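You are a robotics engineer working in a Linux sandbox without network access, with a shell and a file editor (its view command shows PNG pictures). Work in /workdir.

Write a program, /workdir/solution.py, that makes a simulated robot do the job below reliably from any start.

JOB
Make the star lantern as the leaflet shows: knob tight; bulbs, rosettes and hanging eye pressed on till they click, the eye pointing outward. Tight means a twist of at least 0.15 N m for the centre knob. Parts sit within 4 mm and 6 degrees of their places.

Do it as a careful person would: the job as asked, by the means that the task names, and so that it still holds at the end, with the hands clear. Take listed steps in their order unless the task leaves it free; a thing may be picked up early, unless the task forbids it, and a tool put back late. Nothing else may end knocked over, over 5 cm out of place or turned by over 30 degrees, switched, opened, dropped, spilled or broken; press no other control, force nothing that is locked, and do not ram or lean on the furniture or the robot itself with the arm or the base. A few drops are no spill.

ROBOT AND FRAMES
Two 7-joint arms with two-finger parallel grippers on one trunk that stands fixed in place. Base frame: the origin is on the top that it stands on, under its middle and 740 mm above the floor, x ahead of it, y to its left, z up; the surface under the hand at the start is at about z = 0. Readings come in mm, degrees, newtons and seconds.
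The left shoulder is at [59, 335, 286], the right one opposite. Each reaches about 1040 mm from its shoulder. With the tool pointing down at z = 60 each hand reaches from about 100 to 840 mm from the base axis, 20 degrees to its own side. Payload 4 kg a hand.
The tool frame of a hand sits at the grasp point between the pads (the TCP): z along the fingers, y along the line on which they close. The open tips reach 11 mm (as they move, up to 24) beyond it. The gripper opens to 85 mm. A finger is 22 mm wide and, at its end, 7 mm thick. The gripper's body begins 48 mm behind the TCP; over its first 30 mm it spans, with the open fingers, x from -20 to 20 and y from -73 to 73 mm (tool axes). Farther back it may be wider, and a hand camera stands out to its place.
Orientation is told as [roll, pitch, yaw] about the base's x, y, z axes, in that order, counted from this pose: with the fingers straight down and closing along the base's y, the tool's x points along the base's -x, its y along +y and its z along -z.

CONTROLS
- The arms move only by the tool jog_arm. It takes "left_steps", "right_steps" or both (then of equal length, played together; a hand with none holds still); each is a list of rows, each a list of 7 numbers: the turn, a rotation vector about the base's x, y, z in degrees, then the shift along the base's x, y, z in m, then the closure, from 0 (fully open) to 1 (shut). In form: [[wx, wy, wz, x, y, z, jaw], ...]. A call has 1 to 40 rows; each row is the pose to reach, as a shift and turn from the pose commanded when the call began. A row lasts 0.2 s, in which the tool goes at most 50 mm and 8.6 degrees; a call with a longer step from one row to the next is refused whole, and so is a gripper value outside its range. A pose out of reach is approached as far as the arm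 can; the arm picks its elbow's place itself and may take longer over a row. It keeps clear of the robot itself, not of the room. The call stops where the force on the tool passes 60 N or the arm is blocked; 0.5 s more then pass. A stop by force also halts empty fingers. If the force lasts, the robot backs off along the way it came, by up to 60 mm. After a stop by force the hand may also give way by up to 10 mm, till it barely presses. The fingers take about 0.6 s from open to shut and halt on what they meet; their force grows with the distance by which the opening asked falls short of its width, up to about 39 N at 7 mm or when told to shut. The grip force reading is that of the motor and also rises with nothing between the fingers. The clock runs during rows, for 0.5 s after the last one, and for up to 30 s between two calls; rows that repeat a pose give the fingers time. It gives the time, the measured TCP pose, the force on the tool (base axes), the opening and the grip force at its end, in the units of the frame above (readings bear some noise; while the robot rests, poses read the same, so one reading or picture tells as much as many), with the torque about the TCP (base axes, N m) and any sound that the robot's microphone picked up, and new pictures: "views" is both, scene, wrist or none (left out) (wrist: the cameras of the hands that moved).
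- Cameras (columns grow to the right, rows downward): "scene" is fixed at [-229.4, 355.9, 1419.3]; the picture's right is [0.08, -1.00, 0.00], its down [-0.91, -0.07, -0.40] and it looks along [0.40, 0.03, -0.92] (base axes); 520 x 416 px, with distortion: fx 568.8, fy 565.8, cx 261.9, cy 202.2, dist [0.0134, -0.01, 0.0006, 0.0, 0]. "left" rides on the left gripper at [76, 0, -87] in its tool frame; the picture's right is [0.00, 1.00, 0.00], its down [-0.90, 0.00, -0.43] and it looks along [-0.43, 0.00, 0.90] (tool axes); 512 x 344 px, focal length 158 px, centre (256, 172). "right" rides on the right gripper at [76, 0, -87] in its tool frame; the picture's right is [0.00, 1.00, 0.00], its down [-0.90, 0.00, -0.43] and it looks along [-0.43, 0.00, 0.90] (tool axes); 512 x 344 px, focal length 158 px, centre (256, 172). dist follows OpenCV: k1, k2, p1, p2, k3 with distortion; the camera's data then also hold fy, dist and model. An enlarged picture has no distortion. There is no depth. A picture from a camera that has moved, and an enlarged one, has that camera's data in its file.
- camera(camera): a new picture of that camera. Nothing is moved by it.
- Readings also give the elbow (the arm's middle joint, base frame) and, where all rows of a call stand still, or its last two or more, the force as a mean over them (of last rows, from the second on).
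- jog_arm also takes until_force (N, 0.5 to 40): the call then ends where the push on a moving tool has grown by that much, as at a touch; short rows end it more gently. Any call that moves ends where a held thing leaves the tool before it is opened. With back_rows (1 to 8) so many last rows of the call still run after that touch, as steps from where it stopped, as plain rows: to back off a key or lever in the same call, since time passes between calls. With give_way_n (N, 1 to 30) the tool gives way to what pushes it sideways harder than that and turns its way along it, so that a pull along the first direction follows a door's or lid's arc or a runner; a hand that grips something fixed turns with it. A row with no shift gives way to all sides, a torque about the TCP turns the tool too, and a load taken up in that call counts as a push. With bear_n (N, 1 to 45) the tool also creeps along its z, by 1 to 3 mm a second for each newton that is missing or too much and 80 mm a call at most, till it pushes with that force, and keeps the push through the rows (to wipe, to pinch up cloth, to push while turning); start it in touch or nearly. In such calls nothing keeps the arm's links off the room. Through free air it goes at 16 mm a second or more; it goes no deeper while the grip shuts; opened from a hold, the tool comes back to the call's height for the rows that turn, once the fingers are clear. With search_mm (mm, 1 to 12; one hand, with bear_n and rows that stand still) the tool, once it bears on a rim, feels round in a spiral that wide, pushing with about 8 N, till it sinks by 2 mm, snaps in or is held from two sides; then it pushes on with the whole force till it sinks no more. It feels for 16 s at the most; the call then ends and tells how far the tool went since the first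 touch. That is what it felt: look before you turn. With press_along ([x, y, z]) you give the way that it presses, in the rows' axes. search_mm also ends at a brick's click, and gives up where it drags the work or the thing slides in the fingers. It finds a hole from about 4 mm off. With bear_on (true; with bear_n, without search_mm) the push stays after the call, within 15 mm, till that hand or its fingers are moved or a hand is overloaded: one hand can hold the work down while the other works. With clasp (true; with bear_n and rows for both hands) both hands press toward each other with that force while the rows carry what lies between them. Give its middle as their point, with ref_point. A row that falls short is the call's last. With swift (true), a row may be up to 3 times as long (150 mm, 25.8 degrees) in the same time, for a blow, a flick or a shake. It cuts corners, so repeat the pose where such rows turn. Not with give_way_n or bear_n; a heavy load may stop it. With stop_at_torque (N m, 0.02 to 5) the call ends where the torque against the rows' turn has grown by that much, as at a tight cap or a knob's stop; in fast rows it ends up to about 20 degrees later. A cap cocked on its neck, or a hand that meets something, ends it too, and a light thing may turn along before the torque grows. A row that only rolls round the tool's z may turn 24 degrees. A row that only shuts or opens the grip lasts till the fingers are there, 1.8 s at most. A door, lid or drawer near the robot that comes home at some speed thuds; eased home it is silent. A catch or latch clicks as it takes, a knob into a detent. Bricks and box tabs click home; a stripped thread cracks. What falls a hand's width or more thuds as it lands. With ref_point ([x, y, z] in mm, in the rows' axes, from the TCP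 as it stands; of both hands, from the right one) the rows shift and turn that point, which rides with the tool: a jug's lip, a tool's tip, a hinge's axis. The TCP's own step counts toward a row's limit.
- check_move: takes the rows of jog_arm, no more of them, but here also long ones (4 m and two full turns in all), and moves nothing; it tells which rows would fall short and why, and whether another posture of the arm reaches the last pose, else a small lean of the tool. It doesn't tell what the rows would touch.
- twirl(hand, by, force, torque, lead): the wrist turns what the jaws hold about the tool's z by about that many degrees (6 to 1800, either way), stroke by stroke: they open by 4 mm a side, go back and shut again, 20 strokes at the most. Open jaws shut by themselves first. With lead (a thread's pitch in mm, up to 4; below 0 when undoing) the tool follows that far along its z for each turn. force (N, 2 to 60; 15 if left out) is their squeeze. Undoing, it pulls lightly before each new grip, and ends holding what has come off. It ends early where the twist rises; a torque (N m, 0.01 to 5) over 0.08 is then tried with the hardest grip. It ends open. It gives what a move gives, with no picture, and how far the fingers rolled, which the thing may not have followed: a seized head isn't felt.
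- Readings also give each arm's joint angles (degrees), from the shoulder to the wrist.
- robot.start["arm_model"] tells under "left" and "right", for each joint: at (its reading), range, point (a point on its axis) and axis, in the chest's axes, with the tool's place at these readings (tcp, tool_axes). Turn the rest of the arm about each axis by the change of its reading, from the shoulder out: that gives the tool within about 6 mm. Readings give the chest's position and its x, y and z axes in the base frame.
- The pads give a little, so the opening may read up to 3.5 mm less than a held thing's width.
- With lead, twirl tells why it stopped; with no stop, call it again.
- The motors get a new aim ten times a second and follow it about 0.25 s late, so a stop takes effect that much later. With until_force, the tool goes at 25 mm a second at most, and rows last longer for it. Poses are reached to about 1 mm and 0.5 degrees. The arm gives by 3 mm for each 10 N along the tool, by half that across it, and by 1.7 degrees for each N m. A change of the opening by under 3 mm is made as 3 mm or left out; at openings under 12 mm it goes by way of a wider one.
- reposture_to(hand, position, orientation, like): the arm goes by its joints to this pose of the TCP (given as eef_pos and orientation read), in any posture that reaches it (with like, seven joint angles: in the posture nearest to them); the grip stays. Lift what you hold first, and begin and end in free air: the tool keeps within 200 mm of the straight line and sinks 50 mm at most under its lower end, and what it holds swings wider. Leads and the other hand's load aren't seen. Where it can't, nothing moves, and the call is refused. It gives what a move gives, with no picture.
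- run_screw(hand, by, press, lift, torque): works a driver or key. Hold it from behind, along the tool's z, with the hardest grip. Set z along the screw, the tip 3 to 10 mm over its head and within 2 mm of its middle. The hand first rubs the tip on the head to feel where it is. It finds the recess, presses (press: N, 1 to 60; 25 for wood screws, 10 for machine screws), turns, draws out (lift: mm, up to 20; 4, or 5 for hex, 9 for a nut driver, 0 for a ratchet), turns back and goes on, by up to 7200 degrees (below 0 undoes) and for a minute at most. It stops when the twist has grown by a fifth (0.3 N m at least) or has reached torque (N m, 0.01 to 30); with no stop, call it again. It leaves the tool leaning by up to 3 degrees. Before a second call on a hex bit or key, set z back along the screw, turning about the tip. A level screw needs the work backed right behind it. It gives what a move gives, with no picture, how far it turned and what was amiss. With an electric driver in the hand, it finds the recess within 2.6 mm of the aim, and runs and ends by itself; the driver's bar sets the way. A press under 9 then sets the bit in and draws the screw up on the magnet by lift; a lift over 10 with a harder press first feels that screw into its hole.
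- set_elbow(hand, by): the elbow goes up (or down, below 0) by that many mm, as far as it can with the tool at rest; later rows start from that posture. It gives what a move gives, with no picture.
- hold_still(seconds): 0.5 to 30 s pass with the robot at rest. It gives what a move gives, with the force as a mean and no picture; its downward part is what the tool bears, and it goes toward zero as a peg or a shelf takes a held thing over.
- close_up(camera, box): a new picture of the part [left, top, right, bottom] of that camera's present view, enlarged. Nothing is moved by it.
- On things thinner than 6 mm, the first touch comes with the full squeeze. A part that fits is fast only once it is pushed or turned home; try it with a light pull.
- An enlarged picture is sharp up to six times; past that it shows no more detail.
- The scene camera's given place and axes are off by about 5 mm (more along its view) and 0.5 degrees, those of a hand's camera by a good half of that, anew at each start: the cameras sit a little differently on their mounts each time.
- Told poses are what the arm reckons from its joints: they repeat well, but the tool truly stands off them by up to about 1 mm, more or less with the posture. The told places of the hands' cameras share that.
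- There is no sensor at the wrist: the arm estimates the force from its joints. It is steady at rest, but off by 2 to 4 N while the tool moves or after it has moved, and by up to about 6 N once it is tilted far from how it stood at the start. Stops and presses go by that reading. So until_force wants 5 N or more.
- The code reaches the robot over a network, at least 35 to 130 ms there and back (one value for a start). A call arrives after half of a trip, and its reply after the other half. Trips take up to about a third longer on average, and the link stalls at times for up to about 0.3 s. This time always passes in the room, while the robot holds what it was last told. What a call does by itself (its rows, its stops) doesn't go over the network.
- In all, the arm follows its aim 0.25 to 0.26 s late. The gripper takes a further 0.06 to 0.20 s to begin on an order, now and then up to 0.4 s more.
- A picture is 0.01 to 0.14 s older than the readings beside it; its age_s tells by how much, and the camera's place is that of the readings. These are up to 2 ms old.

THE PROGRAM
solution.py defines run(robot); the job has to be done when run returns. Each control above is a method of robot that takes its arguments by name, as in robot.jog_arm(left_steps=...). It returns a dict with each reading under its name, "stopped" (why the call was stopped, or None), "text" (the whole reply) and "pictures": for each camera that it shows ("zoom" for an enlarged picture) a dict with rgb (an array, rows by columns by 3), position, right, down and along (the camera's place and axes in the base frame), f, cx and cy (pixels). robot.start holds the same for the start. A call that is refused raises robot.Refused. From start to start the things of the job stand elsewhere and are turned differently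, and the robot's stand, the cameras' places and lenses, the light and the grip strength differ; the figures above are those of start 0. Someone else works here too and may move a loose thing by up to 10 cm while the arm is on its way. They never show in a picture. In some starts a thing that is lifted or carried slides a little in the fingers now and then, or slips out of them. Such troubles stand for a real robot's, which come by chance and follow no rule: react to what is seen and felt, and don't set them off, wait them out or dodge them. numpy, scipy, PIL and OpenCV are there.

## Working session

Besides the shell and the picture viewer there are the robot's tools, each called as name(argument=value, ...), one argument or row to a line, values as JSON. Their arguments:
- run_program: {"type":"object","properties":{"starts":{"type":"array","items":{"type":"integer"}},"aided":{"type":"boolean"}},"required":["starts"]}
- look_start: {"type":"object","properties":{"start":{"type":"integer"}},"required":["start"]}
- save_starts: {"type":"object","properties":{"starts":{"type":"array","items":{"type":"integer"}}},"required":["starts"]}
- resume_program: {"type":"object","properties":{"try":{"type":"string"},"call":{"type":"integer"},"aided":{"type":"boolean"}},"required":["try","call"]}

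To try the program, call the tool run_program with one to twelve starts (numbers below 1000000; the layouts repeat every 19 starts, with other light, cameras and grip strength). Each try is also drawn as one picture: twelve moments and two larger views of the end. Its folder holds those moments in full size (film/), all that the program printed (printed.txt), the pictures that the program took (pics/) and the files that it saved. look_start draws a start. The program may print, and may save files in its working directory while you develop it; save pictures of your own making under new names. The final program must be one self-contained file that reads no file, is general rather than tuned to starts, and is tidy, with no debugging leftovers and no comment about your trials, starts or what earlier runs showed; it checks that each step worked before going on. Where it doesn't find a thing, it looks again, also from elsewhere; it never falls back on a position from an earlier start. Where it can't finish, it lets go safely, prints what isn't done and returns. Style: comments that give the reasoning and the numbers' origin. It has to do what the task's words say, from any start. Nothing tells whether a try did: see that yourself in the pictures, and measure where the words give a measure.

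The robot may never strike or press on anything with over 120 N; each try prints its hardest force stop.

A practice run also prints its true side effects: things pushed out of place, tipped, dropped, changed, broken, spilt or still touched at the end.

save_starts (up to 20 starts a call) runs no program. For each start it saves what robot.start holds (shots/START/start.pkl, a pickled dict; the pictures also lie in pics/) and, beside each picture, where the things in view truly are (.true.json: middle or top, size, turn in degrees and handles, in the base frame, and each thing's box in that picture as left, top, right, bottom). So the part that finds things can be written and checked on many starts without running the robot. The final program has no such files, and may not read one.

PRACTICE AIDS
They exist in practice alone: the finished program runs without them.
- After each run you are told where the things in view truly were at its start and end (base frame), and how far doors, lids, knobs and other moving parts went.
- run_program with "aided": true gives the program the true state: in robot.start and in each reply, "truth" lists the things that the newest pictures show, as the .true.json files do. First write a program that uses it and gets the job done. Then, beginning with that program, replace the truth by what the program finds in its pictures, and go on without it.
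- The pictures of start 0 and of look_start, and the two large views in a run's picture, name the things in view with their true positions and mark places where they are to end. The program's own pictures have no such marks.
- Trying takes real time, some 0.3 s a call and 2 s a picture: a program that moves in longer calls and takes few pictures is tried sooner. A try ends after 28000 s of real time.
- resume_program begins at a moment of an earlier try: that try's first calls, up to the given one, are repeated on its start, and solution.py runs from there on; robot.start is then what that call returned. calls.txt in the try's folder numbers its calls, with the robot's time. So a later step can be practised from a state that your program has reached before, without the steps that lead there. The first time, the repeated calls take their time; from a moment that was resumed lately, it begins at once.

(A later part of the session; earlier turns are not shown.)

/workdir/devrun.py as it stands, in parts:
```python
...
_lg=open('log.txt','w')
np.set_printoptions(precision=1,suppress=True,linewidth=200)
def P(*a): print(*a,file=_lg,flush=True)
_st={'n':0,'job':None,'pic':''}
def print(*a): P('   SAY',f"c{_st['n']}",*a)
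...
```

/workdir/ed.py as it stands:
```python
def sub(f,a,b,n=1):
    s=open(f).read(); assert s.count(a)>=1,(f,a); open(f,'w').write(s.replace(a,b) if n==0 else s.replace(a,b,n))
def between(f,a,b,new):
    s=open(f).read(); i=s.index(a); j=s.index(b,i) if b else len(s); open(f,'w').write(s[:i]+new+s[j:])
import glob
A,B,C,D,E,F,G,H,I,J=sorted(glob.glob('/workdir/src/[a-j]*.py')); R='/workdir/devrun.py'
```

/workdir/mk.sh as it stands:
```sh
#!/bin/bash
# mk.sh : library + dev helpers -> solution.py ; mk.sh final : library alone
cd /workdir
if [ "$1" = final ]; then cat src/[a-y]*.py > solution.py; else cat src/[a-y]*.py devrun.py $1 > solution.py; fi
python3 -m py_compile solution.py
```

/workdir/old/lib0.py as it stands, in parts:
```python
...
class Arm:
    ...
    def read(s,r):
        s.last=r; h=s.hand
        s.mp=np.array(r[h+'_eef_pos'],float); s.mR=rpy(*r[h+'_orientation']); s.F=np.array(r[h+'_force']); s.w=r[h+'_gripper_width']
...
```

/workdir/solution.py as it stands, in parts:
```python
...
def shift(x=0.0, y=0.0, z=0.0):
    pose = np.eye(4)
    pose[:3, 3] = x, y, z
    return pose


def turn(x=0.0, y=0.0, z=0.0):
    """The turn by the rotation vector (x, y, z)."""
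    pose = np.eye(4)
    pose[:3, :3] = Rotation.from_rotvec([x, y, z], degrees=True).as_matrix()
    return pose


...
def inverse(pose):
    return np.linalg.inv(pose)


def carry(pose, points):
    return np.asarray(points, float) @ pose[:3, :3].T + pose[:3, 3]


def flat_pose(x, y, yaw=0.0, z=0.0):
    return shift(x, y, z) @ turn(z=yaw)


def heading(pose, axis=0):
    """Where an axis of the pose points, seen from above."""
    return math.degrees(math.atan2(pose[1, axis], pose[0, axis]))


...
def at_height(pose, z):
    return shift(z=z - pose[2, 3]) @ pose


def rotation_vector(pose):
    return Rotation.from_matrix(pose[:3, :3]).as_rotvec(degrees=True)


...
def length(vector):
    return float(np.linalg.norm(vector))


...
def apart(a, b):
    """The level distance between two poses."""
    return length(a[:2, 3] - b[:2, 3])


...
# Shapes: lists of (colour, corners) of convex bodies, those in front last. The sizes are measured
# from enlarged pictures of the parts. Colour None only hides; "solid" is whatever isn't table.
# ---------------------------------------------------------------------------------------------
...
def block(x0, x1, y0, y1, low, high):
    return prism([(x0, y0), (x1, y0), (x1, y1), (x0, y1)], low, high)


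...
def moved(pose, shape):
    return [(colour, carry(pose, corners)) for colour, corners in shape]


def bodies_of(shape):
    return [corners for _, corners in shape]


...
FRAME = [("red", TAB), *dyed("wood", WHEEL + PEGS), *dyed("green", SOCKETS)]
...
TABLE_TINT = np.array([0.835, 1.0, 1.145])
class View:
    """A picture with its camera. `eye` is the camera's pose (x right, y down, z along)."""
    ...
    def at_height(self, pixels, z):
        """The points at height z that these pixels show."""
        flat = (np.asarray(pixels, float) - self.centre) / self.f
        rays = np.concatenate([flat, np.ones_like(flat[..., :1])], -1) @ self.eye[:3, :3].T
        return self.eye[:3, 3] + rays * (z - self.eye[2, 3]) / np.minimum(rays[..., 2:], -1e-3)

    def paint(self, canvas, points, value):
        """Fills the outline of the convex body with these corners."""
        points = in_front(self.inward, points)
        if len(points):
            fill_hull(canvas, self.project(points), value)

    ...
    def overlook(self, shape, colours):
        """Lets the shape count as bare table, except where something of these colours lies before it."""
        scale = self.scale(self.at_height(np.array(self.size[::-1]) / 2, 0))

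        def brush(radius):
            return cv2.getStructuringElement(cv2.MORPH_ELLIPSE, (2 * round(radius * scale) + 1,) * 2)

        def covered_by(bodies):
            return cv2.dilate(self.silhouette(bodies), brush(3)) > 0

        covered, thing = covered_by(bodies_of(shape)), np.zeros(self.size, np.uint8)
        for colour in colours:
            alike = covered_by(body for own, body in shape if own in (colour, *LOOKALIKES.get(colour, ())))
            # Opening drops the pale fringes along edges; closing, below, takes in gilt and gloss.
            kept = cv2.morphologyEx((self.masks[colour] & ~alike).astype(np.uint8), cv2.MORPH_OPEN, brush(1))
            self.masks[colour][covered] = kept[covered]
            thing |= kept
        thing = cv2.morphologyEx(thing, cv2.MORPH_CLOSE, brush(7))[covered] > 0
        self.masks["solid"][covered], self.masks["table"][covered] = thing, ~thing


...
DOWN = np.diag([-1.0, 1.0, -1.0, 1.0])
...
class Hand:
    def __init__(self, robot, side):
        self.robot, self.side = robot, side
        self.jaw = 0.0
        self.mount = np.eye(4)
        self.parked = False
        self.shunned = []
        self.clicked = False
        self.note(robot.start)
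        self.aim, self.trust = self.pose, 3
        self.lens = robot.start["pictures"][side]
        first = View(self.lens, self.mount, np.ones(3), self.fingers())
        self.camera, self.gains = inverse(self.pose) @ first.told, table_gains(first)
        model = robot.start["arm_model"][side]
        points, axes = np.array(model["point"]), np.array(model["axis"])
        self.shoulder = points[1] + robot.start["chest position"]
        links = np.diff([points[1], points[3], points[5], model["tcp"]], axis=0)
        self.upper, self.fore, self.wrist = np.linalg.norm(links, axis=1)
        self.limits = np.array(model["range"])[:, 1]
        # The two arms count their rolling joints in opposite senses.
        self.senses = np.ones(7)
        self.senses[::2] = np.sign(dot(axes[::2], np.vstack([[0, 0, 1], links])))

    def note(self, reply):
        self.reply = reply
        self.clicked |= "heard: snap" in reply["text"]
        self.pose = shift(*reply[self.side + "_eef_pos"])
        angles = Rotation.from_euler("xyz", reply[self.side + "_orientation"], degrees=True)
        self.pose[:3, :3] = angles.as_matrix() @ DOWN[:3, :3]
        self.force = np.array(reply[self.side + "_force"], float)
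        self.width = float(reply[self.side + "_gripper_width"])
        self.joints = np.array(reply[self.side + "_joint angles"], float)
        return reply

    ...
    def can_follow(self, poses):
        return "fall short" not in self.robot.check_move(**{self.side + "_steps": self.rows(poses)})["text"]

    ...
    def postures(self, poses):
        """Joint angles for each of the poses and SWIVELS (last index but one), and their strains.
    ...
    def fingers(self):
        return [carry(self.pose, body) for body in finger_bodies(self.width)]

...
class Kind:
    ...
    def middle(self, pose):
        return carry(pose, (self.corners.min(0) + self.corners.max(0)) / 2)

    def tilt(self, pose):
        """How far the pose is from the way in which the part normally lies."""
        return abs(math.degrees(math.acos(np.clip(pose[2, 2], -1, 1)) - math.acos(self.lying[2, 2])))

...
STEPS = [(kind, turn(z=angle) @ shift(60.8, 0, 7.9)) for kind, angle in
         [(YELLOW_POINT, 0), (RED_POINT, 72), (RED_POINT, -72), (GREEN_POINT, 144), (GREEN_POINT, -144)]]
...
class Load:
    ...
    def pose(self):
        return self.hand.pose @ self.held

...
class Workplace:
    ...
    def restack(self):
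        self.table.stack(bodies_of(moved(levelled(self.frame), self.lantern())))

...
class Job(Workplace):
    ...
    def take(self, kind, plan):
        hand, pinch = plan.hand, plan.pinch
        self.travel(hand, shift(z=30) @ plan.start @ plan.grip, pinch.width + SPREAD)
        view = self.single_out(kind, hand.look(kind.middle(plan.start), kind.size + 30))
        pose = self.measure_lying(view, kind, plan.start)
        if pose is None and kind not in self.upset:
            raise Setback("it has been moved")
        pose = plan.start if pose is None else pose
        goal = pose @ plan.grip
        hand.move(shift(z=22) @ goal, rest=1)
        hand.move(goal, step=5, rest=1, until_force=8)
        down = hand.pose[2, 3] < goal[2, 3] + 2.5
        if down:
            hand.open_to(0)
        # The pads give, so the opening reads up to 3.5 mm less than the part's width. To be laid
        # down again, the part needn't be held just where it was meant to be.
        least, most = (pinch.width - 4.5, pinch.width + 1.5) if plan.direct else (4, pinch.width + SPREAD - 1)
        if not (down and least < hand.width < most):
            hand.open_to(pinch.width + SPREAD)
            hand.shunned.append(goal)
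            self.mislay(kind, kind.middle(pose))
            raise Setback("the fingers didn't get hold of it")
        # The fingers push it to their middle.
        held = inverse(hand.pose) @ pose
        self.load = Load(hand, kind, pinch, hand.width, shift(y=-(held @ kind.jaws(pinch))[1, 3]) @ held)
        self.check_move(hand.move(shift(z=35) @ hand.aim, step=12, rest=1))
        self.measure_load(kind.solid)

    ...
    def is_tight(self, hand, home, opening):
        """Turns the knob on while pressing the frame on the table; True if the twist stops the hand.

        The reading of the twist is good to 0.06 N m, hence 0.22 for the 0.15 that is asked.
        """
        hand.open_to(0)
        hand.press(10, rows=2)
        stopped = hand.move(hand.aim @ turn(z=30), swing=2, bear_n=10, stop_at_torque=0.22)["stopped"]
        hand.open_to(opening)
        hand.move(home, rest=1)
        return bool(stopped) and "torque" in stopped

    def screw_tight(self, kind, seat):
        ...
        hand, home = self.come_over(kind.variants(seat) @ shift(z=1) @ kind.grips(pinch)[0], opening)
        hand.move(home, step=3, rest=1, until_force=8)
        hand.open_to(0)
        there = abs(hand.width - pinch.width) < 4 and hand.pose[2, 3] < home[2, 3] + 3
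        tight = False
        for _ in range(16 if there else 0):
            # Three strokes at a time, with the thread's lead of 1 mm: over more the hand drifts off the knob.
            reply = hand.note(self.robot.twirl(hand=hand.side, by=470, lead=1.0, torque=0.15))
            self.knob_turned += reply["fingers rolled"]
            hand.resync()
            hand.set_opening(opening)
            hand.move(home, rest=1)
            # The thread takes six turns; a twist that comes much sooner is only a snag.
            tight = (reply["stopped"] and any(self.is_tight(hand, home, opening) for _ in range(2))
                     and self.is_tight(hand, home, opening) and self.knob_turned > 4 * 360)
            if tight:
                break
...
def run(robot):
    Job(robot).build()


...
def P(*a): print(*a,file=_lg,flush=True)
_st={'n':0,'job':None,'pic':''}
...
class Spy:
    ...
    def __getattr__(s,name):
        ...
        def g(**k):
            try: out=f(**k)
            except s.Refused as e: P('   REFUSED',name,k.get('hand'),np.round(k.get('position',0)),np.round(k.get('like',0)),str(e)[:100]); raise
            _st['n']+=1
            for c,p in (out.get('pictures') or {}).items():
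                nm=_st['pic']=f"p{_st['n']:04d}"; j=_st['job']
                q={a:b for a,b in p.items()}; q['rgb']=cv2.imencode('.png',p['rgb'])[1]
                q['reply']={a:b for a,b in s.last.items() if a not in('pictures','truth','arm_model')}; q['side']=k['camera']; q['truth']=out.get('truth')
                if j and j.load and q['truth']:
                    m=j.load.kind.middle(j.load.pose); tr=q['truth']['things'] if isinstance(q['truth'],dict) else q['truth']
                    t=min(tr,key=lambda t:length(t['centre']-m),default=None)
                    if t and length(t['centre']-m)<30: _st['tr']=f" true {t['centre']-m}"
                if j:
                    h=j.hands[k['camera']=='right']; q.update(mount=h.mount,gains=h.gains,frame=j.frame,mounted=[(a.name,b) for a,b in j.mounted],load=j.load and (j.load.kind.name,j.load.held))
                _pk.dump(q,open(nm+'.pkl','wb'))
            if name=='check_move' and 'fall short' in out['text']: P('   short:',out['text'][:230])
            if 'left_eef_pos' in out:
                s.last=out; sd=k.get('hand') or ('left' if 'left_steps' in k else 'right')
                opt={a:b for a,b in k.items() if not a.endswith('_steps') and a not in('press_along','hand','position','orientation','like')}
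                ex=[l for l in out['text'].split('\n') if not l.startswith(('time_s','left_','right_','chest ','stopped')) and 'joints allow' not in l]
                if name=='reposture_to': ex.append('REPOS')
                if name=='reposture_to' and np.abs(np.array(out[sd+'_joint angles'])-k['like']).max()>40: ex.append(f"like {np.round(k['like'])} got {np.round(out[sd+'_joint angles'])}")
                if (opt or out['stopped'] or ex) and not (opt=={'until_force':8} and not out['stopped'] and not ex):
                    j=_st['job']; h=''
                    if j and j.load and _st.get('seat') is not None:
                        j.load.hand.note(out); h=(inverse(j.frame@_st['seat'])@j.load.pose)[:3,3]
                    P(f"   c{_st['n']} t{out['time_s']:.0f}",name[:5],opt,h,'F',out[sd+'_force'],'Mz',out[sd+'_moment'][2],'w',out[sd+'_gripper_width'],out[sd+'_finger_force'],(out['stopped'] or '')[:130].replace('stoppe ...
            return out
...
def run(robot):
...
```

View /workdir/v/t.png

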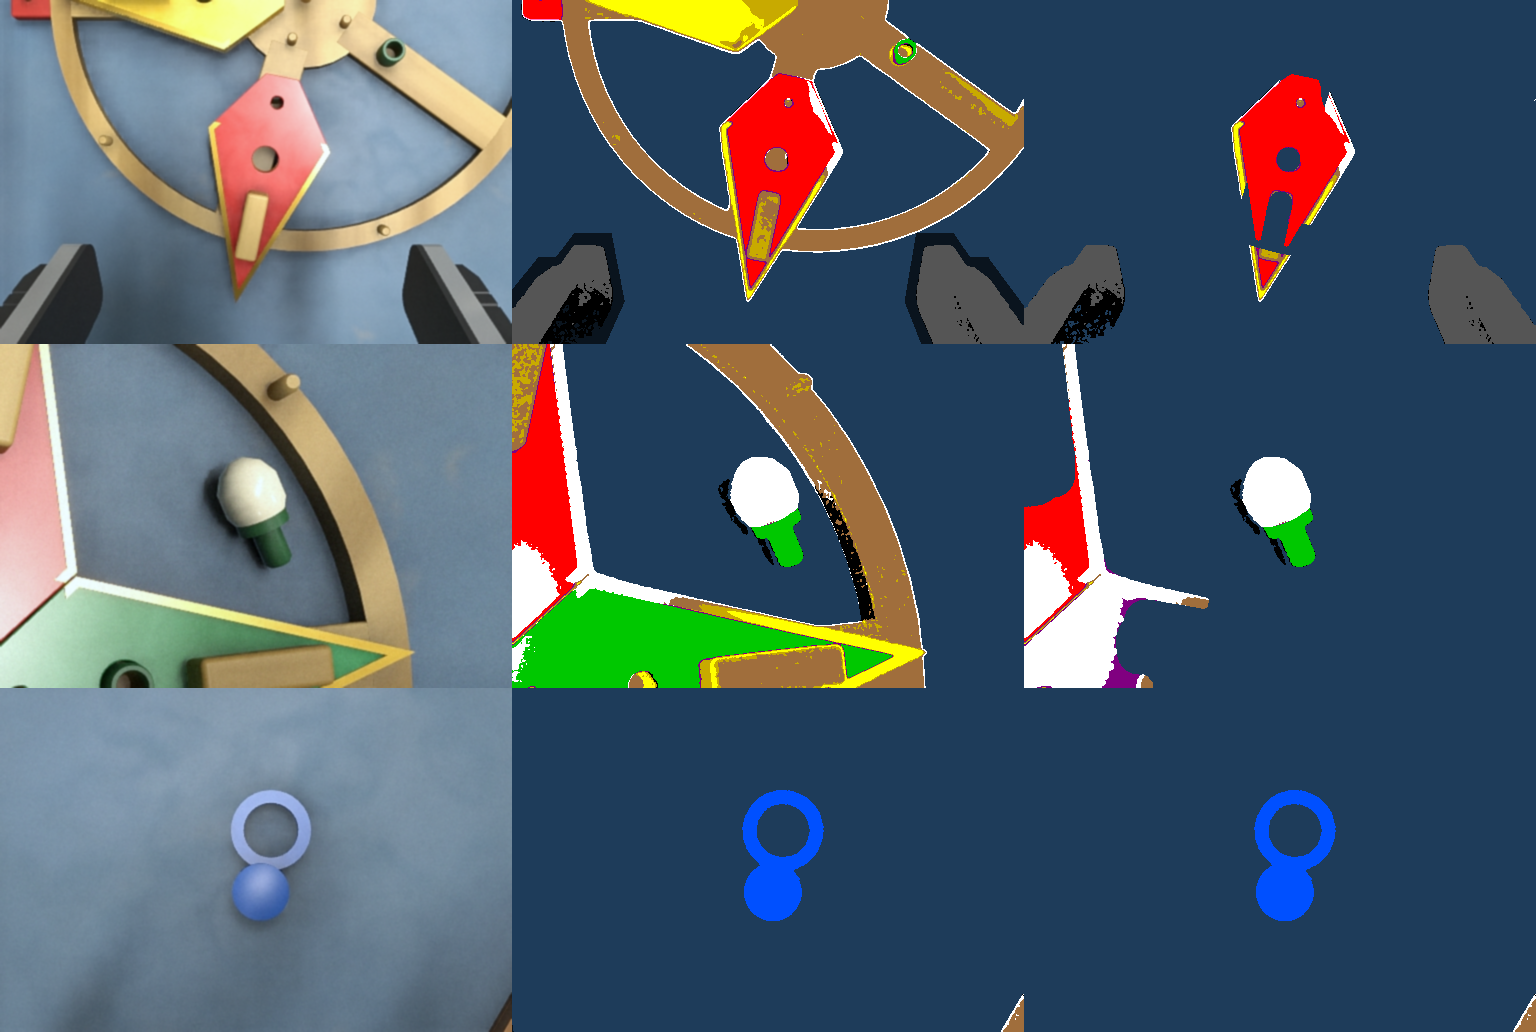

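```bash
cd /workdir; python3 - <<'E'
from ed import *
sub(D,'cv2.MORPH_CLOSE, brush(7)','cv2.MORPH_CLOSE, brush(9)')
E
cat > mock.py <<'E'
# offline flat-colour simulator: python3 mock.py LAYOUT first_step [step:pose ...]
import sys,os,glob,types,pickle,json
os.makedirs('/workdir/mk',exist_ok=True); os.chdir('/workdir/mk'); [os.remove(f) for f in glob.glob('*')]
exec(open('/workdir/solution.py').read())
n=int(sys.argv[1]); s=pickle.load(open(f'/workdir/shots/{n}/start.pkl','rb'))
COL=dict(red=(200,50,50),yellow=(230,200,40),green=(50,160,70),white=(220,220,215),pink=(230,120,160),gold=(200,160,50),blue=(60,90,200),wood=(190,150,100))
import random; random.seed(n)
FR=flat_pose(*({0:(395,355),3:(395,462),2:(345,-85),8:(394,260)}.get(n,(394,-41))),2)
def scatter():
    out=[]
    for k,_ in STEPS:
        while True:
            x,y=random.uniform(220,560),FR[1,3]+(random.uniform(230,560) if k.gilt else -random.uniform(200,480))
            if all(length(np.array([x,y])-o.middle(p)[:2])>(k.size+o.size)/2+15 for o,p in out) and min(length(np.array([x-59,y-c])) for c in(335,-335))>230: break
        out.append([k,flat_pose(x,y,random.uniform(0,360))@k.lying])
    return out
def settle(k,p,z=0): return shift(z=z-carry(p,k.corners)[:,2].min())@p
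class Fake:
    Refused=type('Refused',(Exception,),{})
    def __init__(f):
        f.start=s; f.r={k:v for k,v in s.items() if k not in('pictures','arm_model')}; f.r['stopped']=None; f.H={k:Hand(f,k) for k in('left','right')}
        f.parts=scatter(); f.held=None; f.turned=0; f.drops={int(a.split(':')[0]):a.split(':')[1] for a in sys.argv[3:]}
    def put(f,side,T,w=None,stopped=None,text=''):
        f.r=dict(f.r,stopped=stopped,text=text); h=f.H[side]; f.r['time_s']+=1
        f.r[side+'_eef_pos']=T[:3,3]; f.r[side+'_orientation']=Rotation.from_matrix(T[:3,:3]@DOWN[:3,:3]).as_euler('xyz',degrees=True)
        q,st=h.postures(T); f.r[side+'_joint angles']=q[st.argmin()]
        if w is not None: f.r[side+'_gripper_width']=w
        h.note(f.r)
        if f.held and f.held[0]==side: f.held[1][1]=T@f.held[2]
        return f.r
    def check_move(f,**k): return {'text':'fall short' if random.random()<.05 else 'ok'}
    def reposture_to(f,hand,position,orientation,like):
        p=shift(*position); p[:3,:3]=Rotation.from_euler('xyz',orientation,degrees=True).as_matrix()@DOWN[:3,:3]; return f.put(hand,p)
    def twirl(f,hand,by,**k):
        f.turned+=by; return dict(f.put(hand,f.H[hand].pose@turn(z=100),36,'twist' if f.turned>2200 else None),**{'fingers rolled':by})
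    def jog_arm(f,**k):
        side='left' if 'left_steps' in k else 'right'; rows=k[side+'_steps']; h=f.H[side]; T=h.pose; j=_st['job']; last=T; assert len(rows)<=40
        for r in rows:
            N=turn(*r[:3])@T; N[:3,3]=T[:3,3]+np.array(r[3:6])*1000
            assert length(N[:3,3]-last[:3,3])<50 and length(rotation_vector(N@inverse(last)))<8.6; last=N
        w=85*(1-r[6]); stop=None; text=''
        if f.held and w>1:
            p=f.held[1]; f.held=None
            if apart(p[1],FR)>200: P('   MOCK released tilt',round(p[0].tilt(p[1])),'low',carry(p[1],p[0].corners)[:,2].min().round(1)); p[1]=flat_pose(*p[0].middle(p[1])[:2],heading(p[1],0 if p[0].upright else 2))@p[0].lying if p[0].tilt(p[1])<65 or not p[0].upright else settle(p[0],flat_pose(*p[1][:2,3],heading(p[1],1)-90)@turn(y=90))
        elif f.held:
            w=h.width; p=f.held[1]; d=f.drops.get(len(j.mounted))
            if d and len(rows)>6 and not k.get('until_force'):
                del f.drops[len(j.mounted)]; f.held=None; x,y,z,tilt,roll=map(float,d.split(',')); w=0; stop='the held thing left the tool'
                p[1]=settle(p[0],FR@flat_pose(x,y,50)@turn(y=tilt)@turn(z=roll),z); P('   MOCK dropped',p[0].middle(p[1]),'tilt',p[0].tilt(p[1]),'head',round(heading(p[1]))); N=at_height(shift(*p[1][:3,3]-N[:3,3])@N,100)
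            elif k.get('until_force') and _st.get('seat') is not None and apart(p[1],FR)<200:
                off=inverse(FR@_st['seat'])@N@f.held[2]; N=shift(z=p[0].rest-off[2,3])@N; stop='touch'; P('   MOCK inserted',off[:2,3],rotation_vector(off))
            if k.get('bear_n',0)>15 and len(j.mounted)%2: text='heard: snap'
        elif w<1 and h.width>1 and len(rows)==1:
            tip=carry(N,[0,0,15]); p=min(f.parts,key=lambda p:length(p[0].middle(p[1])-tip)); y=[carry(inverse(N)@p[1],b) for b in bodies_of(p[0].shape)]
            w=_st['pw']
            if j.placed is None: f.held=(side,p,inverse(N)@p[1]); P('   MOCK took',p[0].name,carry(inverse(N),p[0].middle(p[1])))
        elif w<1 and h.width>1 and 'bear_n' in k: w=h.width
        elif k.get('until_force')==6: N=shift(z=6)@N; stop='touch'
        if k.get('bear_n',0)==28: text='heard: snap'
        if k.get('stop_at_torque'): stop='the torque grew'
        return f.put(side,N,w,stop,text)
    def shot(f,side,box=None):
        h=f.H[side]; E=h.pose@h.camera; L=h.lens; z=1 if box is None else 512/(box[2]-box[0]); o=(0,0) if box is None else box[:2]
        p=dict(rgb=np.zeros((344,512,3),np.uint8),position=E[:3,3],right=E[:3,0],down=E[:3,1],along=E[:3,2],f=L['f']*z,cx=(L['cx']-o[0])*z,cy=(L['cy']-o[1])*z)
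        v=View(p,np.eye(4),np.ones(3)); im=np.full((344,512,3),60,np.uint8); v.paint(im,block(-90,800,-950,950,-1,0),tuple(TABLE_TINT*120))
        for c,b in moved(FR,FRAME): v.paint(im,b,COL[c])
        for k,T in sorted(f.parts,key=lambda q:q[0].middle(q[1])[2]):
            for c,b in sorted(moved(T,k.shape),key=lambda q:-length(q[1].mean(0)-E[:3,3])): v.paint(im,b,COL[c])
        for b in h.fingers(): v.paint(im,b,(30,30,30))
        p['rgb']=np.clip(im/h.gains,0,255).astype(np.uint8); return p
    def camera(f,camera): return {'pictures':{camera:f.shot(camera)}}
    def close_up(f,camera,box): return {'pictures':{'zoom':f.shot(camera,box)}}
f=Fake(); _tk=Job.take
def take(s,kind,plan): _st['pw']=plan.pinch.width; return _tk(s,kind,plan)
Job.take=take
_pr=Job.prepare
def prepare(j):
    _pr(j)
    for i in range(int(sys.argv[2])):
        k,seat=STEPS[i]; f.parts[i][1]=FR@seat; j.mounted.append((k,seat)); j.loose[k]=[a.middle(T) for a,T in f.parts[i+1:] if a is k]
    j.restack()
Job.prepare=prepare
run(f)
E
./mk.sh; time python3 mock.py 15 0 2>&1 | tail -12; tail -n +1 mk/log.txt | cut -c1-170 | grep -v "measure_\|locate\|fit_frame True" | head -90
```

```text
Still running in the background as job /tmp/bash_jobs.1000/08c4556257cb (pid 5591).
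```

```bash
cd /workdir; cut -c1-170 mk/log.txt | grep -v "measure_\|locate\|fit_frame True" | head -60; wc -l mk/log.txt; top -bn1 | head -12
```

```text
0 mk/log.txt
top - 05:06:23 up  5:43,  0 users,  load average: 1.01, 0.93, 0.58
Tasks: 84 total, 2 running, 82 sleep, 0 d-sleep, 0 stopped, 0 zombie
%Cpu(s): 51.2 us,  2.3 sy,  0.0 ni, 46.5 id,  0.0 wa,  0.0 hi,  0.0 si,  0.0 st 
MiB Mem :   3984.7 total,   3633.0 free,    392.8 used,    165.7 buff/cache     
MiB Swap:      0.0 total,      0.0 free,      0.0 used.   3591.9 avail Mem 

  PID USER      PR  NI    VIRT    RES    SHR S  %CPU  %MEM     TIME+ COMMAND
 5598 agent     20   0  478592  92096  46844 R  99.1   2.3   9:46.60 python3.13
    1 root      10 -10   66572  14124   9996 S   0.0   0.3   1:26.97 process_a+
    2 root      20   0       0      0      0 S   0.0   0.0   0:00.00 kthreadd
    3 root      20   0       0      0      0 S   0.0   0.0   0:00.00 pool_work+
    4 root       0 -20       0      0      0 I   0.0   0.0   0:00.00 kworker/R+
```

```bash
cd /workdir; ls mk | tail -3; kill -INT 5598; sleep 2; cat /tmp/bash_jobs.1000/08c4556257cb/stdout | head -30; ls mk | wc -l
```

```text
log.txt
  File "/workdir/mock.py", line 22, in __init__
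    f.parts=scatter(); f.held=None; f.turned=0; f.drops={int(a.split(':')[0]):a.split(':')[1] for a in sys.argv[3:]}
            ~~~~~~~^^
  File "/workdir/mock.py", line 14, in scatter
    if all(length(np.array([x,y])-o.middle(p)[:2])>(k.size+o.size)/2+15 for o,p in out) and min(length(np.array([x-59,y-c])) for c in(335,-335))>230: break
       ~~~^^^^^^^^^^^^^^^^^^^^^^^^^^^^^^^^^^^^^^^^^^^^^^^^^^^^^^^^^^^^^^^^^^^^^^^^^^^^^
  File "/workdir/mock.py", line 14, in <genexpr>
    if all(length(np.array([x,y])-o.middle(p)[:2])>(k.size+o.size)/2+15 for o,p in out) and min(length(np.array([x-59,y-c])) for c in(335,-335))>230: break
                                  ~~~~~~~~^^^
  File "<string>", line 879, in middle
  File "<string>", line 50, in carry
KeyboardInterrupt
1
```

```bash
cd /workdir; sed -i 's/random.uniform(230,560) if k.gilt else -random.uniform(200,480)/random.uniform(250,750) if k.gilt else -random.uniform(200,600)/; s/random.uniform(220,560)/random.uniform(150,600)/; s/(k.size+o.size)\/2+15/(k.size+o.size)\/2+5/' mock.py; time timeout 300 python3 mock.py 15 0 2>&1 | tail -12; cut -c1-170 mk/log.txt | grep -v "measure_\|locate\|fit_frame True" | head -90
```

```text
  File "<string>", line 1762, in g
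  File "<string>", line 1729, in P
TypeError: print() got an unexpected keyword argument 'file'

During handling of the above exception, another exception occurred:

Traceback (most recent call last):
  File "/workdir/mock.py", line 83, in <module>
    run(f)
    ~~~^^^
  File "<string>", line 1839, in run
TypeError: 'NoneType' object is not subscriptable
real	0m0.899s
user	0m0.875s
sys	0m0.159s
```

```bash
cd /workdir; python3 - <<'E'
from ed import *
sub(R,"def P(*a): print(*a,file=_lg,flush=True)","def P(*a): _lg.write(' '.join(map(str,a))+'\\n'); _lg.flush()")
E
./mk.sh; time timeout 300 python3 mock.py 15 0 2>&1 | tail -12; cut -c1-170 mk/log.txt | grep -v "measure_\|locate\|fit_frame True" | head -70
```

```text
   c1 t1 jog_a {}  F [0.0, 0.0, 0.0] Mz 0.0 w 85.0 0.1  ['']
   c2 t2 jog_a {}  F [0.0, 0.0, 0.0] Mz 0.0 w 85.0 0.1  ['']
   c4 t3 jog_a {}  F [0.0, 0.0, 0.0] Mz 0.0 w 85.0 0.1  ['']
   c5 t4 jog_a {}  F [0.0, 0.0, 0.0] Mz 0.0 w 85.0 0.1  ['']
   c7 t5 jog_a {}  F [0.0, 0.0, 0.0] Mz 0.0 w 85.0 0.1  ['']
   c8 t6 jog_a {}  F [0.0, 0.0, 0.0] Mz 0.0 w 85.0 0.1  ['']
   short: fall short
   c11 t7 repos {}  F [0.0, 0.0, 0.0] Mz 0.0 w 85.0 0.1  ['', 'REPOS']
   c12 t8 repos {}  F [0.0, 0.0, 0.0] Mz 0.0 w 85.0 0.1  ['', 'REPOS']
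   c13 t9 jog_a {}  F [0.0, 0.0, 0.0] Mz 0.0 w 85.0 0.1  ['']
   c16 t10 jog_a {}  F [0.0, 0.0, 0.0] Mz 0.0 w 85.0 0.1  ['']
   c17 t11 jog_a {}  F [0.0, 0.0, 0.0] Mz 0.0 w 85.0 0.1  ['']
   c20 t12 jog_a {}  F [0.0, 0.0, 0.0] Mz 0.0 w 85.0 0.1  ['']
   c21 t13 jog_a {}  F [0.0, 0.0, 0.0] Mz 0.0 w 85.0 0.1  ['']
   c24 t14 jog_a {}  F [0.0, 0.0, 0.0] Mz 0.0 w 85.0 0.1  ['']
   c25 t15 jog_a {}  F [0.0, 0.0, 0.0] Mz 0.0 w 85.0 0.1  ['']
   c27 t16 jog_a {}  F [0.0, 0.0, 0.0] Mz 0.0 w 85.0 0.1  ['']
   c28 t17 jog_a {}  F [0.0, 0.0, 0.0] Mz 0.0 w 85.0 0.1  ['']
   c31 t18 jog_a {}  F [0.0, 0.0, 0.0] Mz 0.0 w 85.0 0.1  ['']
   c32 t19 jog_a {}  F [0.0, 0.0, 0.0] Mz 0.0 w 85.0 0.1  ['']
   c35 t20 jog_a {}  F [0.0, 0.0, 0.0] Mz 0.0 w 85.0 0.1  ['']
   c36 t21 jog_a {}  F [0.0, 0.0, 0.0] Mz 0.0 w 85.0 0.1  ['']
   short: fall short
   c39 t22 repos {}  F [0.0, 0.0, 0.0] Mz 0.0 w 85.0 0.1  ['', 'REPOS']
   c40 t23 repos {}  F [0.0, 0.0, 0.0] Mz 0.0 w 85.0 0.1  ['', 'REPOS']
   c41 t24 jog_a {}  F [0.0, 0.0, 0.0] Mz 0.0 w 85.0 0.1  ['']
   c44 t25 jog_a {}  F [0.0, 0.0, 0.0] Mz 0.0 w 85.0 0.1  ['']
   c45 t26 jog_a {}  F [0.0, 0.0, 0.0] Mz 0.0 w 85.0 0.1  ['']
   c48 t27 jog_a {}  F [0.0, 0.0, 0.0] Mz 0.0 w 85.0 0.1  ['']
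   c49 t28 jog_a {}  F [0.0, 0.0, 0.0] Mz 0.0 w 85.0 0.1  ['']
   c52 t29 jog_a {}  F [0.0, 0.0, 0.0] Mz 0.0 w 85.0 0.1  ['']
   c53 t30 jog_a {}  F [0.0, 0.0, 0.0] Mz 0.0 w 85.0 0.1  ['']
   c56 t31 jog_a {}  F [0.0, 0.0, 0.0] Mz 0.0 w 85.0 0.1  ['']
   c57 t32 jog_a {}  F [0.0, 0.0, 0.0] Mz 0.0 w 85.0 0.1  ['']
   c59 t33 jog_a {}  F [0.0, 0.0, 0.0] Mz 0.0 w 85.0 0.1  ['']
   c61 t34 jog_a {}  F [0.0, 0.0, 0.0] Mz 0.0 w 85.0 0.1  ['']
   c62 t35 jog_a {}  F [0.0, 0.0, 0.0] Mz 0.0 w 85.0 0.1  ['']
   c65 t36 jog_a {}  F [0.0, 0.0, 0.0] Mz 0.0 w 85.0 0.1  ['']
   c66 t37 jog_a {}  F [0.0, 0.0, 0.0] Mz 0.0 w 85.0 0.1  ['']
   c69 t38 jog_a {}  F [0.0, 0.0, 0.0] Mz 0.0 w 85.0 0.1  ['']
   c70 t39 jog_a {}  F [0.0, 0.0, 0.0] Mz 0.0 w 85.0 0.1  ['']
   calib 6 0.99 [0.04, -0.19, -0.08, -0.13, 0.07, 0.87, 0.07, 0.02, 0.01]
   c72 t40 jog_a {}  F [0.0, 0.0, 0.0] Mz 0.0 w 85.0 0.1  ['']
   c74 t41 jog_a {}  F [0.0, 0.0, 0.0] Mz 0.0 w 85.0 0.1  ['']
   c75 t42 jog_a {}  F [0.0, 0.0, 0.0] Mz 0.0 w 85.0 0.1  ['']
   c77 t43 jog_a {}  F [0.0, 0.0, 0.0] Mz 0.0 w 85.0 0.1  ['']
   c78 t44 jog_a {}  F [0.0, 0.0, 0.0] Mz 0.0 w 85.0 0.1  ['']
   short: fall short
   c81 t45 repos {}  F [0.0, 0.0, 0.0] Mz 0.0 w 85.0 0.1  ['', 'REPOS']
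   c82 t46 repos {}  F [0.0, 0.0, 0.0] Mz 0.0 w 85.0 0.1  ['', 'REPOS']
   c83 t47 repos {}  F [0.0, 0.0, 0.0] Mz 0.0 w 85.0 0.1  ['', 'REPOS']
   c84 t48 repos {}  F [0.0, 0.0, 0.0] Mz 0.0 w 85.0 0.1  ['', 'REPOS']
   c85 t49 jog_a {}  F [0.0, 0.0, 0.0] Mz 0.0 w 85.0 0.1  ['']
   c88 t50 jog_a {}  F [0.0, 0.0, 0.0] Mz 0.0 w 85.0 0.1  ['']
   c89 t51 jog_a {}  F [0.0, 0.0, 0.0] Mz 0.0 w 85.0 0.1  ['']
   c91 t52 jog_a {}  F [0.0, 0.0, 0.0] Mz 0.0 w 85.0 0.1  ['']
   c93 t53 jog_a {}  F [0.0, 0.0, 0.0] Mz 0.0 w 85.0 0.1  ['']
   c94 t54 jog_a {}  F [0.0, 0.0, 0.0] Mz 0.0 w 85.0 0.1  ['']
   c97 t55 jog_a {}  F [0.0, 0.0, 0.0] Mz 0.0 w 85.0 0.1  ['']
   c98 t56 jog_a {}  F [0.0, 0.0, 0.0] Mz 0.0 w 85.0 0.1  ['']
   c101 t57 jog_a {}  F [0.0, 0.0, 0.0] Mz 0.0 w 85.0 0.1  ['']
   c102 t58 jog_a {}  F [0.0, 0.0, 0.0] Mz 0.0 w 85.0 0.1  ['']
   calib 6 0.99 [-0.07, 0.12, -0.09, -0.08, -0.33, 0.81, -0.01, 0.01, 0.03]
== 0 yellow point c103 t58 frame [393.9 -40.9] 2.0
   c104 t59 jog_a {}  F [0.0, 0.0, 0.0] Mz 0.0 w 85.0 0.1  ['']
   c106 t60 jog_a {}  F [0.0, 0.0, 0.0] Mz 0.0 w 85.0 0.1  ['']
   c107 t61 jog_a {}  F [0.0, 0.0, 0.0] Mz 0.0 w 85.0 0.1  ['']
   plan 0.09 left direct | lean 0 str 0.05 intr 0.00 | lean 0 str 0.03 intr 0.00
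   c111 t62 jog_a {}  F [0.0, 0.0, 0.0] Mz 0.0 w 85.0 0.1  ['']
   c112 t63 jog_a {}  F [0.0, 0.0, 0.0] Mz 0.0 w 21.0 0.1  ['']
real	0m42.273s
user	0m41.856s
sys	0m0.737s
```

```bash
cd /workdir; sed -i "s/ex=\[l for l in out\['text'\].split('\\\\n') if not l/ex=[l for l in out['text'].split('\\\\n') if l and not l/" devrun.py; grep -c "if l and not l" devrun.py; grep "==\|SAY\|END\|MOCK ins" mk/log.txt | cut -c1-120 | awk 'NR<6||/SAY|END/'; ./mk.sh
time timeout 550 python3 mock.py 15 3 3:60,60,17,15,0 5:70,-70,17,90,0 10:-250,-100,0,170,0 11:100,-300,0,90,0 12:120,-260,0,135,0 13:20,100,17,10,0 14:0,-300,0,180,0 17:0,-250,0,80,90 2>&1 | tail -12; grep "==\|SAY\|END\|MOCK [dr]\|ANYWAY\|RESCUE" mk/log.txt | cut -c1-170
```

```text
1
== 0 yellow point c103 t58 frame [393.9 -40.9] 2.0
   MOCK inserted [-0.8  0. ] [ 0.  -0.3 -0. ]
== 1 red point c130 t74 frame [394.2 -41. ] 2.0
   MOCK inserted [-0.5  0.1] [ 0.  -0.1  0.1]
== 2 red point c158 t91 frame [394.1 -40.6] 2.0
END 18 c747 t493 frame [394.7 -41. ] 1.9 cpu 42
== 3 green point c103 t58 frame [393.9 -40.9] 2.0
   MOCK dropped [466.1  39.3  44.7] tilt 15.000000000000018 head 52
   SAY c121 green point: it slipped in the fingers
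== 3 green point c122 t70 frame [393.9 -40.9] 2.0
   p0138 ANYWAY 0.98 [463.6  36.4  41.4] [466.2  39.   44.9] tilt 15 head 52 low 17.4
   plan 0.07 left RESCUE0 [439. 360.] tilt 0 | lean 15 str 0.04 intr 0.00 | lean 0 str 0.00 intr 0.00
   MOCK released tilt 1 low -3.9
   p0169 ANYWAY 1.00 [460.4 360.1  11.1] [460.4 359.9  11.4] tilt 0 head -0 low 0.8
== 4 green point c190 t111 frame [393.7 -40.8] 2.0
   p0207 ANYWAY 1.00 [338.4 247.7   9.5] [338.7 248.4  11.3] tilt 0 head -157 low 0.7
== 5 bulb c228 t133 frame [393.7 -41.4] 2.0
   MOCK dropped [ 469.5 -104.5   25.4] tilt 0.0 head 52
   SAY c246 bulb: it slipped in the fingers
== 5 bulb c247 t145 frame [393.7 -41.4] 2.0
   p0262 ANYWAY 0.95 [ 469.7 -104.2   25.6] [ 469.7 -104.4   25.6] tilt 0 head -36 low 17.1
   plan 0.12 right RESCUE0 [ 575.7 -162.5] tilt 0 | lean 6 str 0.02 intr 0.00 | lean 0 str 0.01 intr 0.00
   MOCK released tilt 0 low -3.2
   p0292 ANYWAY 0.95 [ 580.2 -160.     8.4] [ 580.  -160.2    8.8] tilt 0 head -60 low 0.3
   MOCK released tilt 0 low -3.0
   p0323 ANYWAY 0.95 [ 460.1 -280.     8.5] [ 460.3 -280.1    8.7] tilt 1 head 35 low 0.3
== 6 bulb c349 t210 frame [393.7 -41.2] 2.1
   p0366 ANYWAY 1.00 [ 312.  -469.1    7.9] [ 312.2 -468.8    8.6] tilt 0 head -115 low 0.1
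== 7 bulb c401 t246 frame [393.9 -40.8] 1.9
   p0415 ANYWAY 0.95 [ 441.1 -403.1    8. ] [ 440.8 -403.     8.8] tilt 0 head -142 low 0.4
== 8 bulb c436 t268 frame [394.1 -41. ] 2.1
   p0450 ANYWAY 0.95 [ 227.6 -616.8    8. ] [ 227.6 -616.4    8.7] tilt 0 head 159 low 0.2
== 9 bulb c483 t300 frame [393.7 -41.1] 2.0
   p0498 ANYWAY 0.96 [ 598.6 -437.     8.4] [ 598.2 -437.3    9. ] tilt 0 head -110 low 0.5
   MOCK released tilt 0 low -3.0
   p0528 ANYWAY 0.91 [ 580.  -159.7    8.4] [ 580.4 -160.     9.1] tilt 0 head -120 low 0.7
== 10 flower c549 t341 frame [393.8 -41.6] 2.0
   MOCK dropped [ 148.4 -148.8    9.8] tilt 170.0000000000001 head -128
   SAY c567 flower: it slipped in the fingers
== 10 flower c568 t353 frame [393.8 -41.6] 2.0
   p0586 ANYWAY 1.00 [ 147.6 -149.3   16.9] [ 147.3 -150.3   19.9] tilt 10 head -20 low 6.9
   plan 0.05 left RESCUE0 [ 220. -200.] tilt 0 | lean 10 str 0.03 intr 0.00 | lean 0 str 0.01 intr 0.00
   MOCK released tilt 179 low -13.3
   p0623 ANYWAY 1.00 [ 215.7 -199.9   39.2] [ 216.2 -193.5   38.3] tilt 90 head 139 low 0.8
   plan 1.71 left RESCUE1 [ 221. -200.] tilt 20 | lean 30 str 0.03 intr 0.00 | lean 40 str 0.03 intr 0.08
   MOCK released tilt 20 low -2.4
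   p0653 ANYWAY 1.00 [ 217.9 -200.3    6.2] [ 218.2 -200.4    7.7] tilt 0 head -0 low 0.9
== 11 knob c674 t417 frame [393.9 -41. ] 2.0
   MOCK dropped [ 510.3 -329.8   13.5] tilt 89.99999999999999 head 52
   SAY c694 knob: it slipped in the fingers
== 11 knob c695 t430 frame [393.9 -41. ] 2.0
   p0710 ANYWAY 0.96 [ 508.9 -331.8   16.7] [ 510.5 -330.    14.5] tilt 90 head 122 low 0.9
   plan 1.80 right RESCUE0 [ 460. -320.] tilt 0 | lean 55 str 0.47 intr 0.17 | lean 35 str 0.00 intr 0.00
   MOCK released tilt 1 low -3.1
   p0740 ANYWAY 1.00 [ 459.5 -320.1    9.1] [ 459.7 -320.2   10.4] tilt 0 head -1 low 0.8
== 12 rosette c793 t500 frame [394.3 -41.2] 2.1
   MOCK dropped [ 527.8 -290.5   15.5] tilt 135.0 head -128
   SAY c816 rosette: it slipped in the fingers
== 12 rosette c817 t516 frame [394.3 -41.2] 2.1
   p0835 ANYWAY 1.00 [ 526.4 -292.    20.7] [ 528.1 -290.6   16.6] tilt 136 head -142 low 1.2
   plan 2.16 right RESCUE0 [ 537.4 -284.5] tilt 40 | lean 46 str 0.02 intr 0.00 | lean 50 str 0.05 intr 0.00
   MOCK released tilt 40 low -5.7
   p0865 ANYWAY 1.00 [ 541.5 -277.4   10.6] [ 541.4 -277.7   12. ] tilt 0 head -2 low 0.9
== 13 rosette c898 t570 frame [394.3 -40.6] 2.1
   p0912 ANYWAY 1.00 [ 558.5 -559.6   10.6] [ 558.7 -559.4   12.2] tilt 0 head 1 low 1.1
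   MOCK dropped [411.7  61.1  31. ] tilt 9.999999999999975 head 52
   SAY c924 rosette: it slipped in the fingers
== 13 rosette c925 t586 frame [394.3 -40.6] 2.1
   p0940 ANYWAY 1.00 [410.5  60.9  31. ] [412.   61.2  31.9] tilt 10 head -0 low 18.0
   plan 0.03 right RESCUE0 [460. 160.] tilt 0 | lean 10 str 0.01 intr 0.00 | lean 0 str 0.01 intr 0.00
   MOCK released tilt 0 low -4.2
   p0970 ANYWAY 1.00 [459.9 159.4  10.6] [459.8 159.5  12.2] tilt 0 head -2 low 1.1
== 14 rosette c991 t628 frame [394.4 -41.8] 2.2
   p1005 ANYWAY 1.00 [ 375.9 -312.6   10.7] [ 376.2 -312.6   12.1] tilt 0 head 2 low 1.0
   MOCK dropped [ 404.5 -340.8   11. ] tilt 180.0 head -128
   SAY c1017 rosette: it slipped in the fingers
== 14 rosette c1018 t644 frame [394.4 -41.8] 2.2
   p1033 ANYWAY 0.97 [ 404.3 -340.9   18.4] [ 406.2 -342.4   17.4] tilt 34 head -42 low -2.0
   plan 0.21 right RESCUE0 [ 420. -320.] tilt 0 | lean 14 str 0.02 intr 0.00 | lean 20 str 0.09 intr 0.00
   MOCK released tilt 145 low -12.8
   p1064 ANYWAY 1.00 [ 427.4 -315.9   23.4] [ 431.2 -315.9   20.2] tilt 89 head -54 low 1.0
   plan 0.55 right RESCUE0 [ 540. -280.] tilt 0 | lean 44 str 0.00 intr 0.00 | lean 45 str 0.05 intr 0.20
   MOCK released tilt 3 low -5.7
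   p1094 ANYWAY 1.00 [ 540.5 -279.8   10.6] [ 540.9 -279.7   12. ] tilt 0 head 2 low 0.9
== 15 rosette c1127 t716 frame [393.7 -40.5] 2.0
   p1141 ANYWAY 1.00 [ 521.2 -368.1   10.6] [ 521.6 -368.4   12. ] tilt 0 head -0 low 1.0
== 16 rosette c1162 t738 frame [393.5 -41.5] 2.1
   p1176 ANYWAY 1.00 [ 301.1 -417.6   10.6] [ 301.6 -417.5   12.2] tilt 0 head 1 low 1.1
== 17 eye c1213 t773 frame [393.5 -41.2] 2.1
   MOCK dropped [ 397.5 -277.9   14.1] tilt 80.0 head 142
   SAY c1234 eye: it slipped in the fingers
== 17 eye c1235 t787 frame [393.5 -41.2] 2.1
   p1251 ANYWAY 1.00 [ 397.9 -277.9   17. ] [ 397.6 -277.7   14.7] tilt 79 head 142 low 0.6
   plan 1.07 left RESCUE1 [ 409.6 -274. ] tilt 0 | lean 44 str 0.08 intr 0.00 | lean 35 str 0.05 intr 0.00
   MOCK released tilt 0 low -2.9
   p1291 ANYWAY 1.00 [ 420.2 -280.8    7.6] [ 420.2 -280.7    7.8] tilt 1 head -30 low 0.6
END 18 c1321 t844 frame [395.2 -41.2] 2.1 cpu 106
real	1m45.848s
user	1m44.317s
sys	0m1.266s
```

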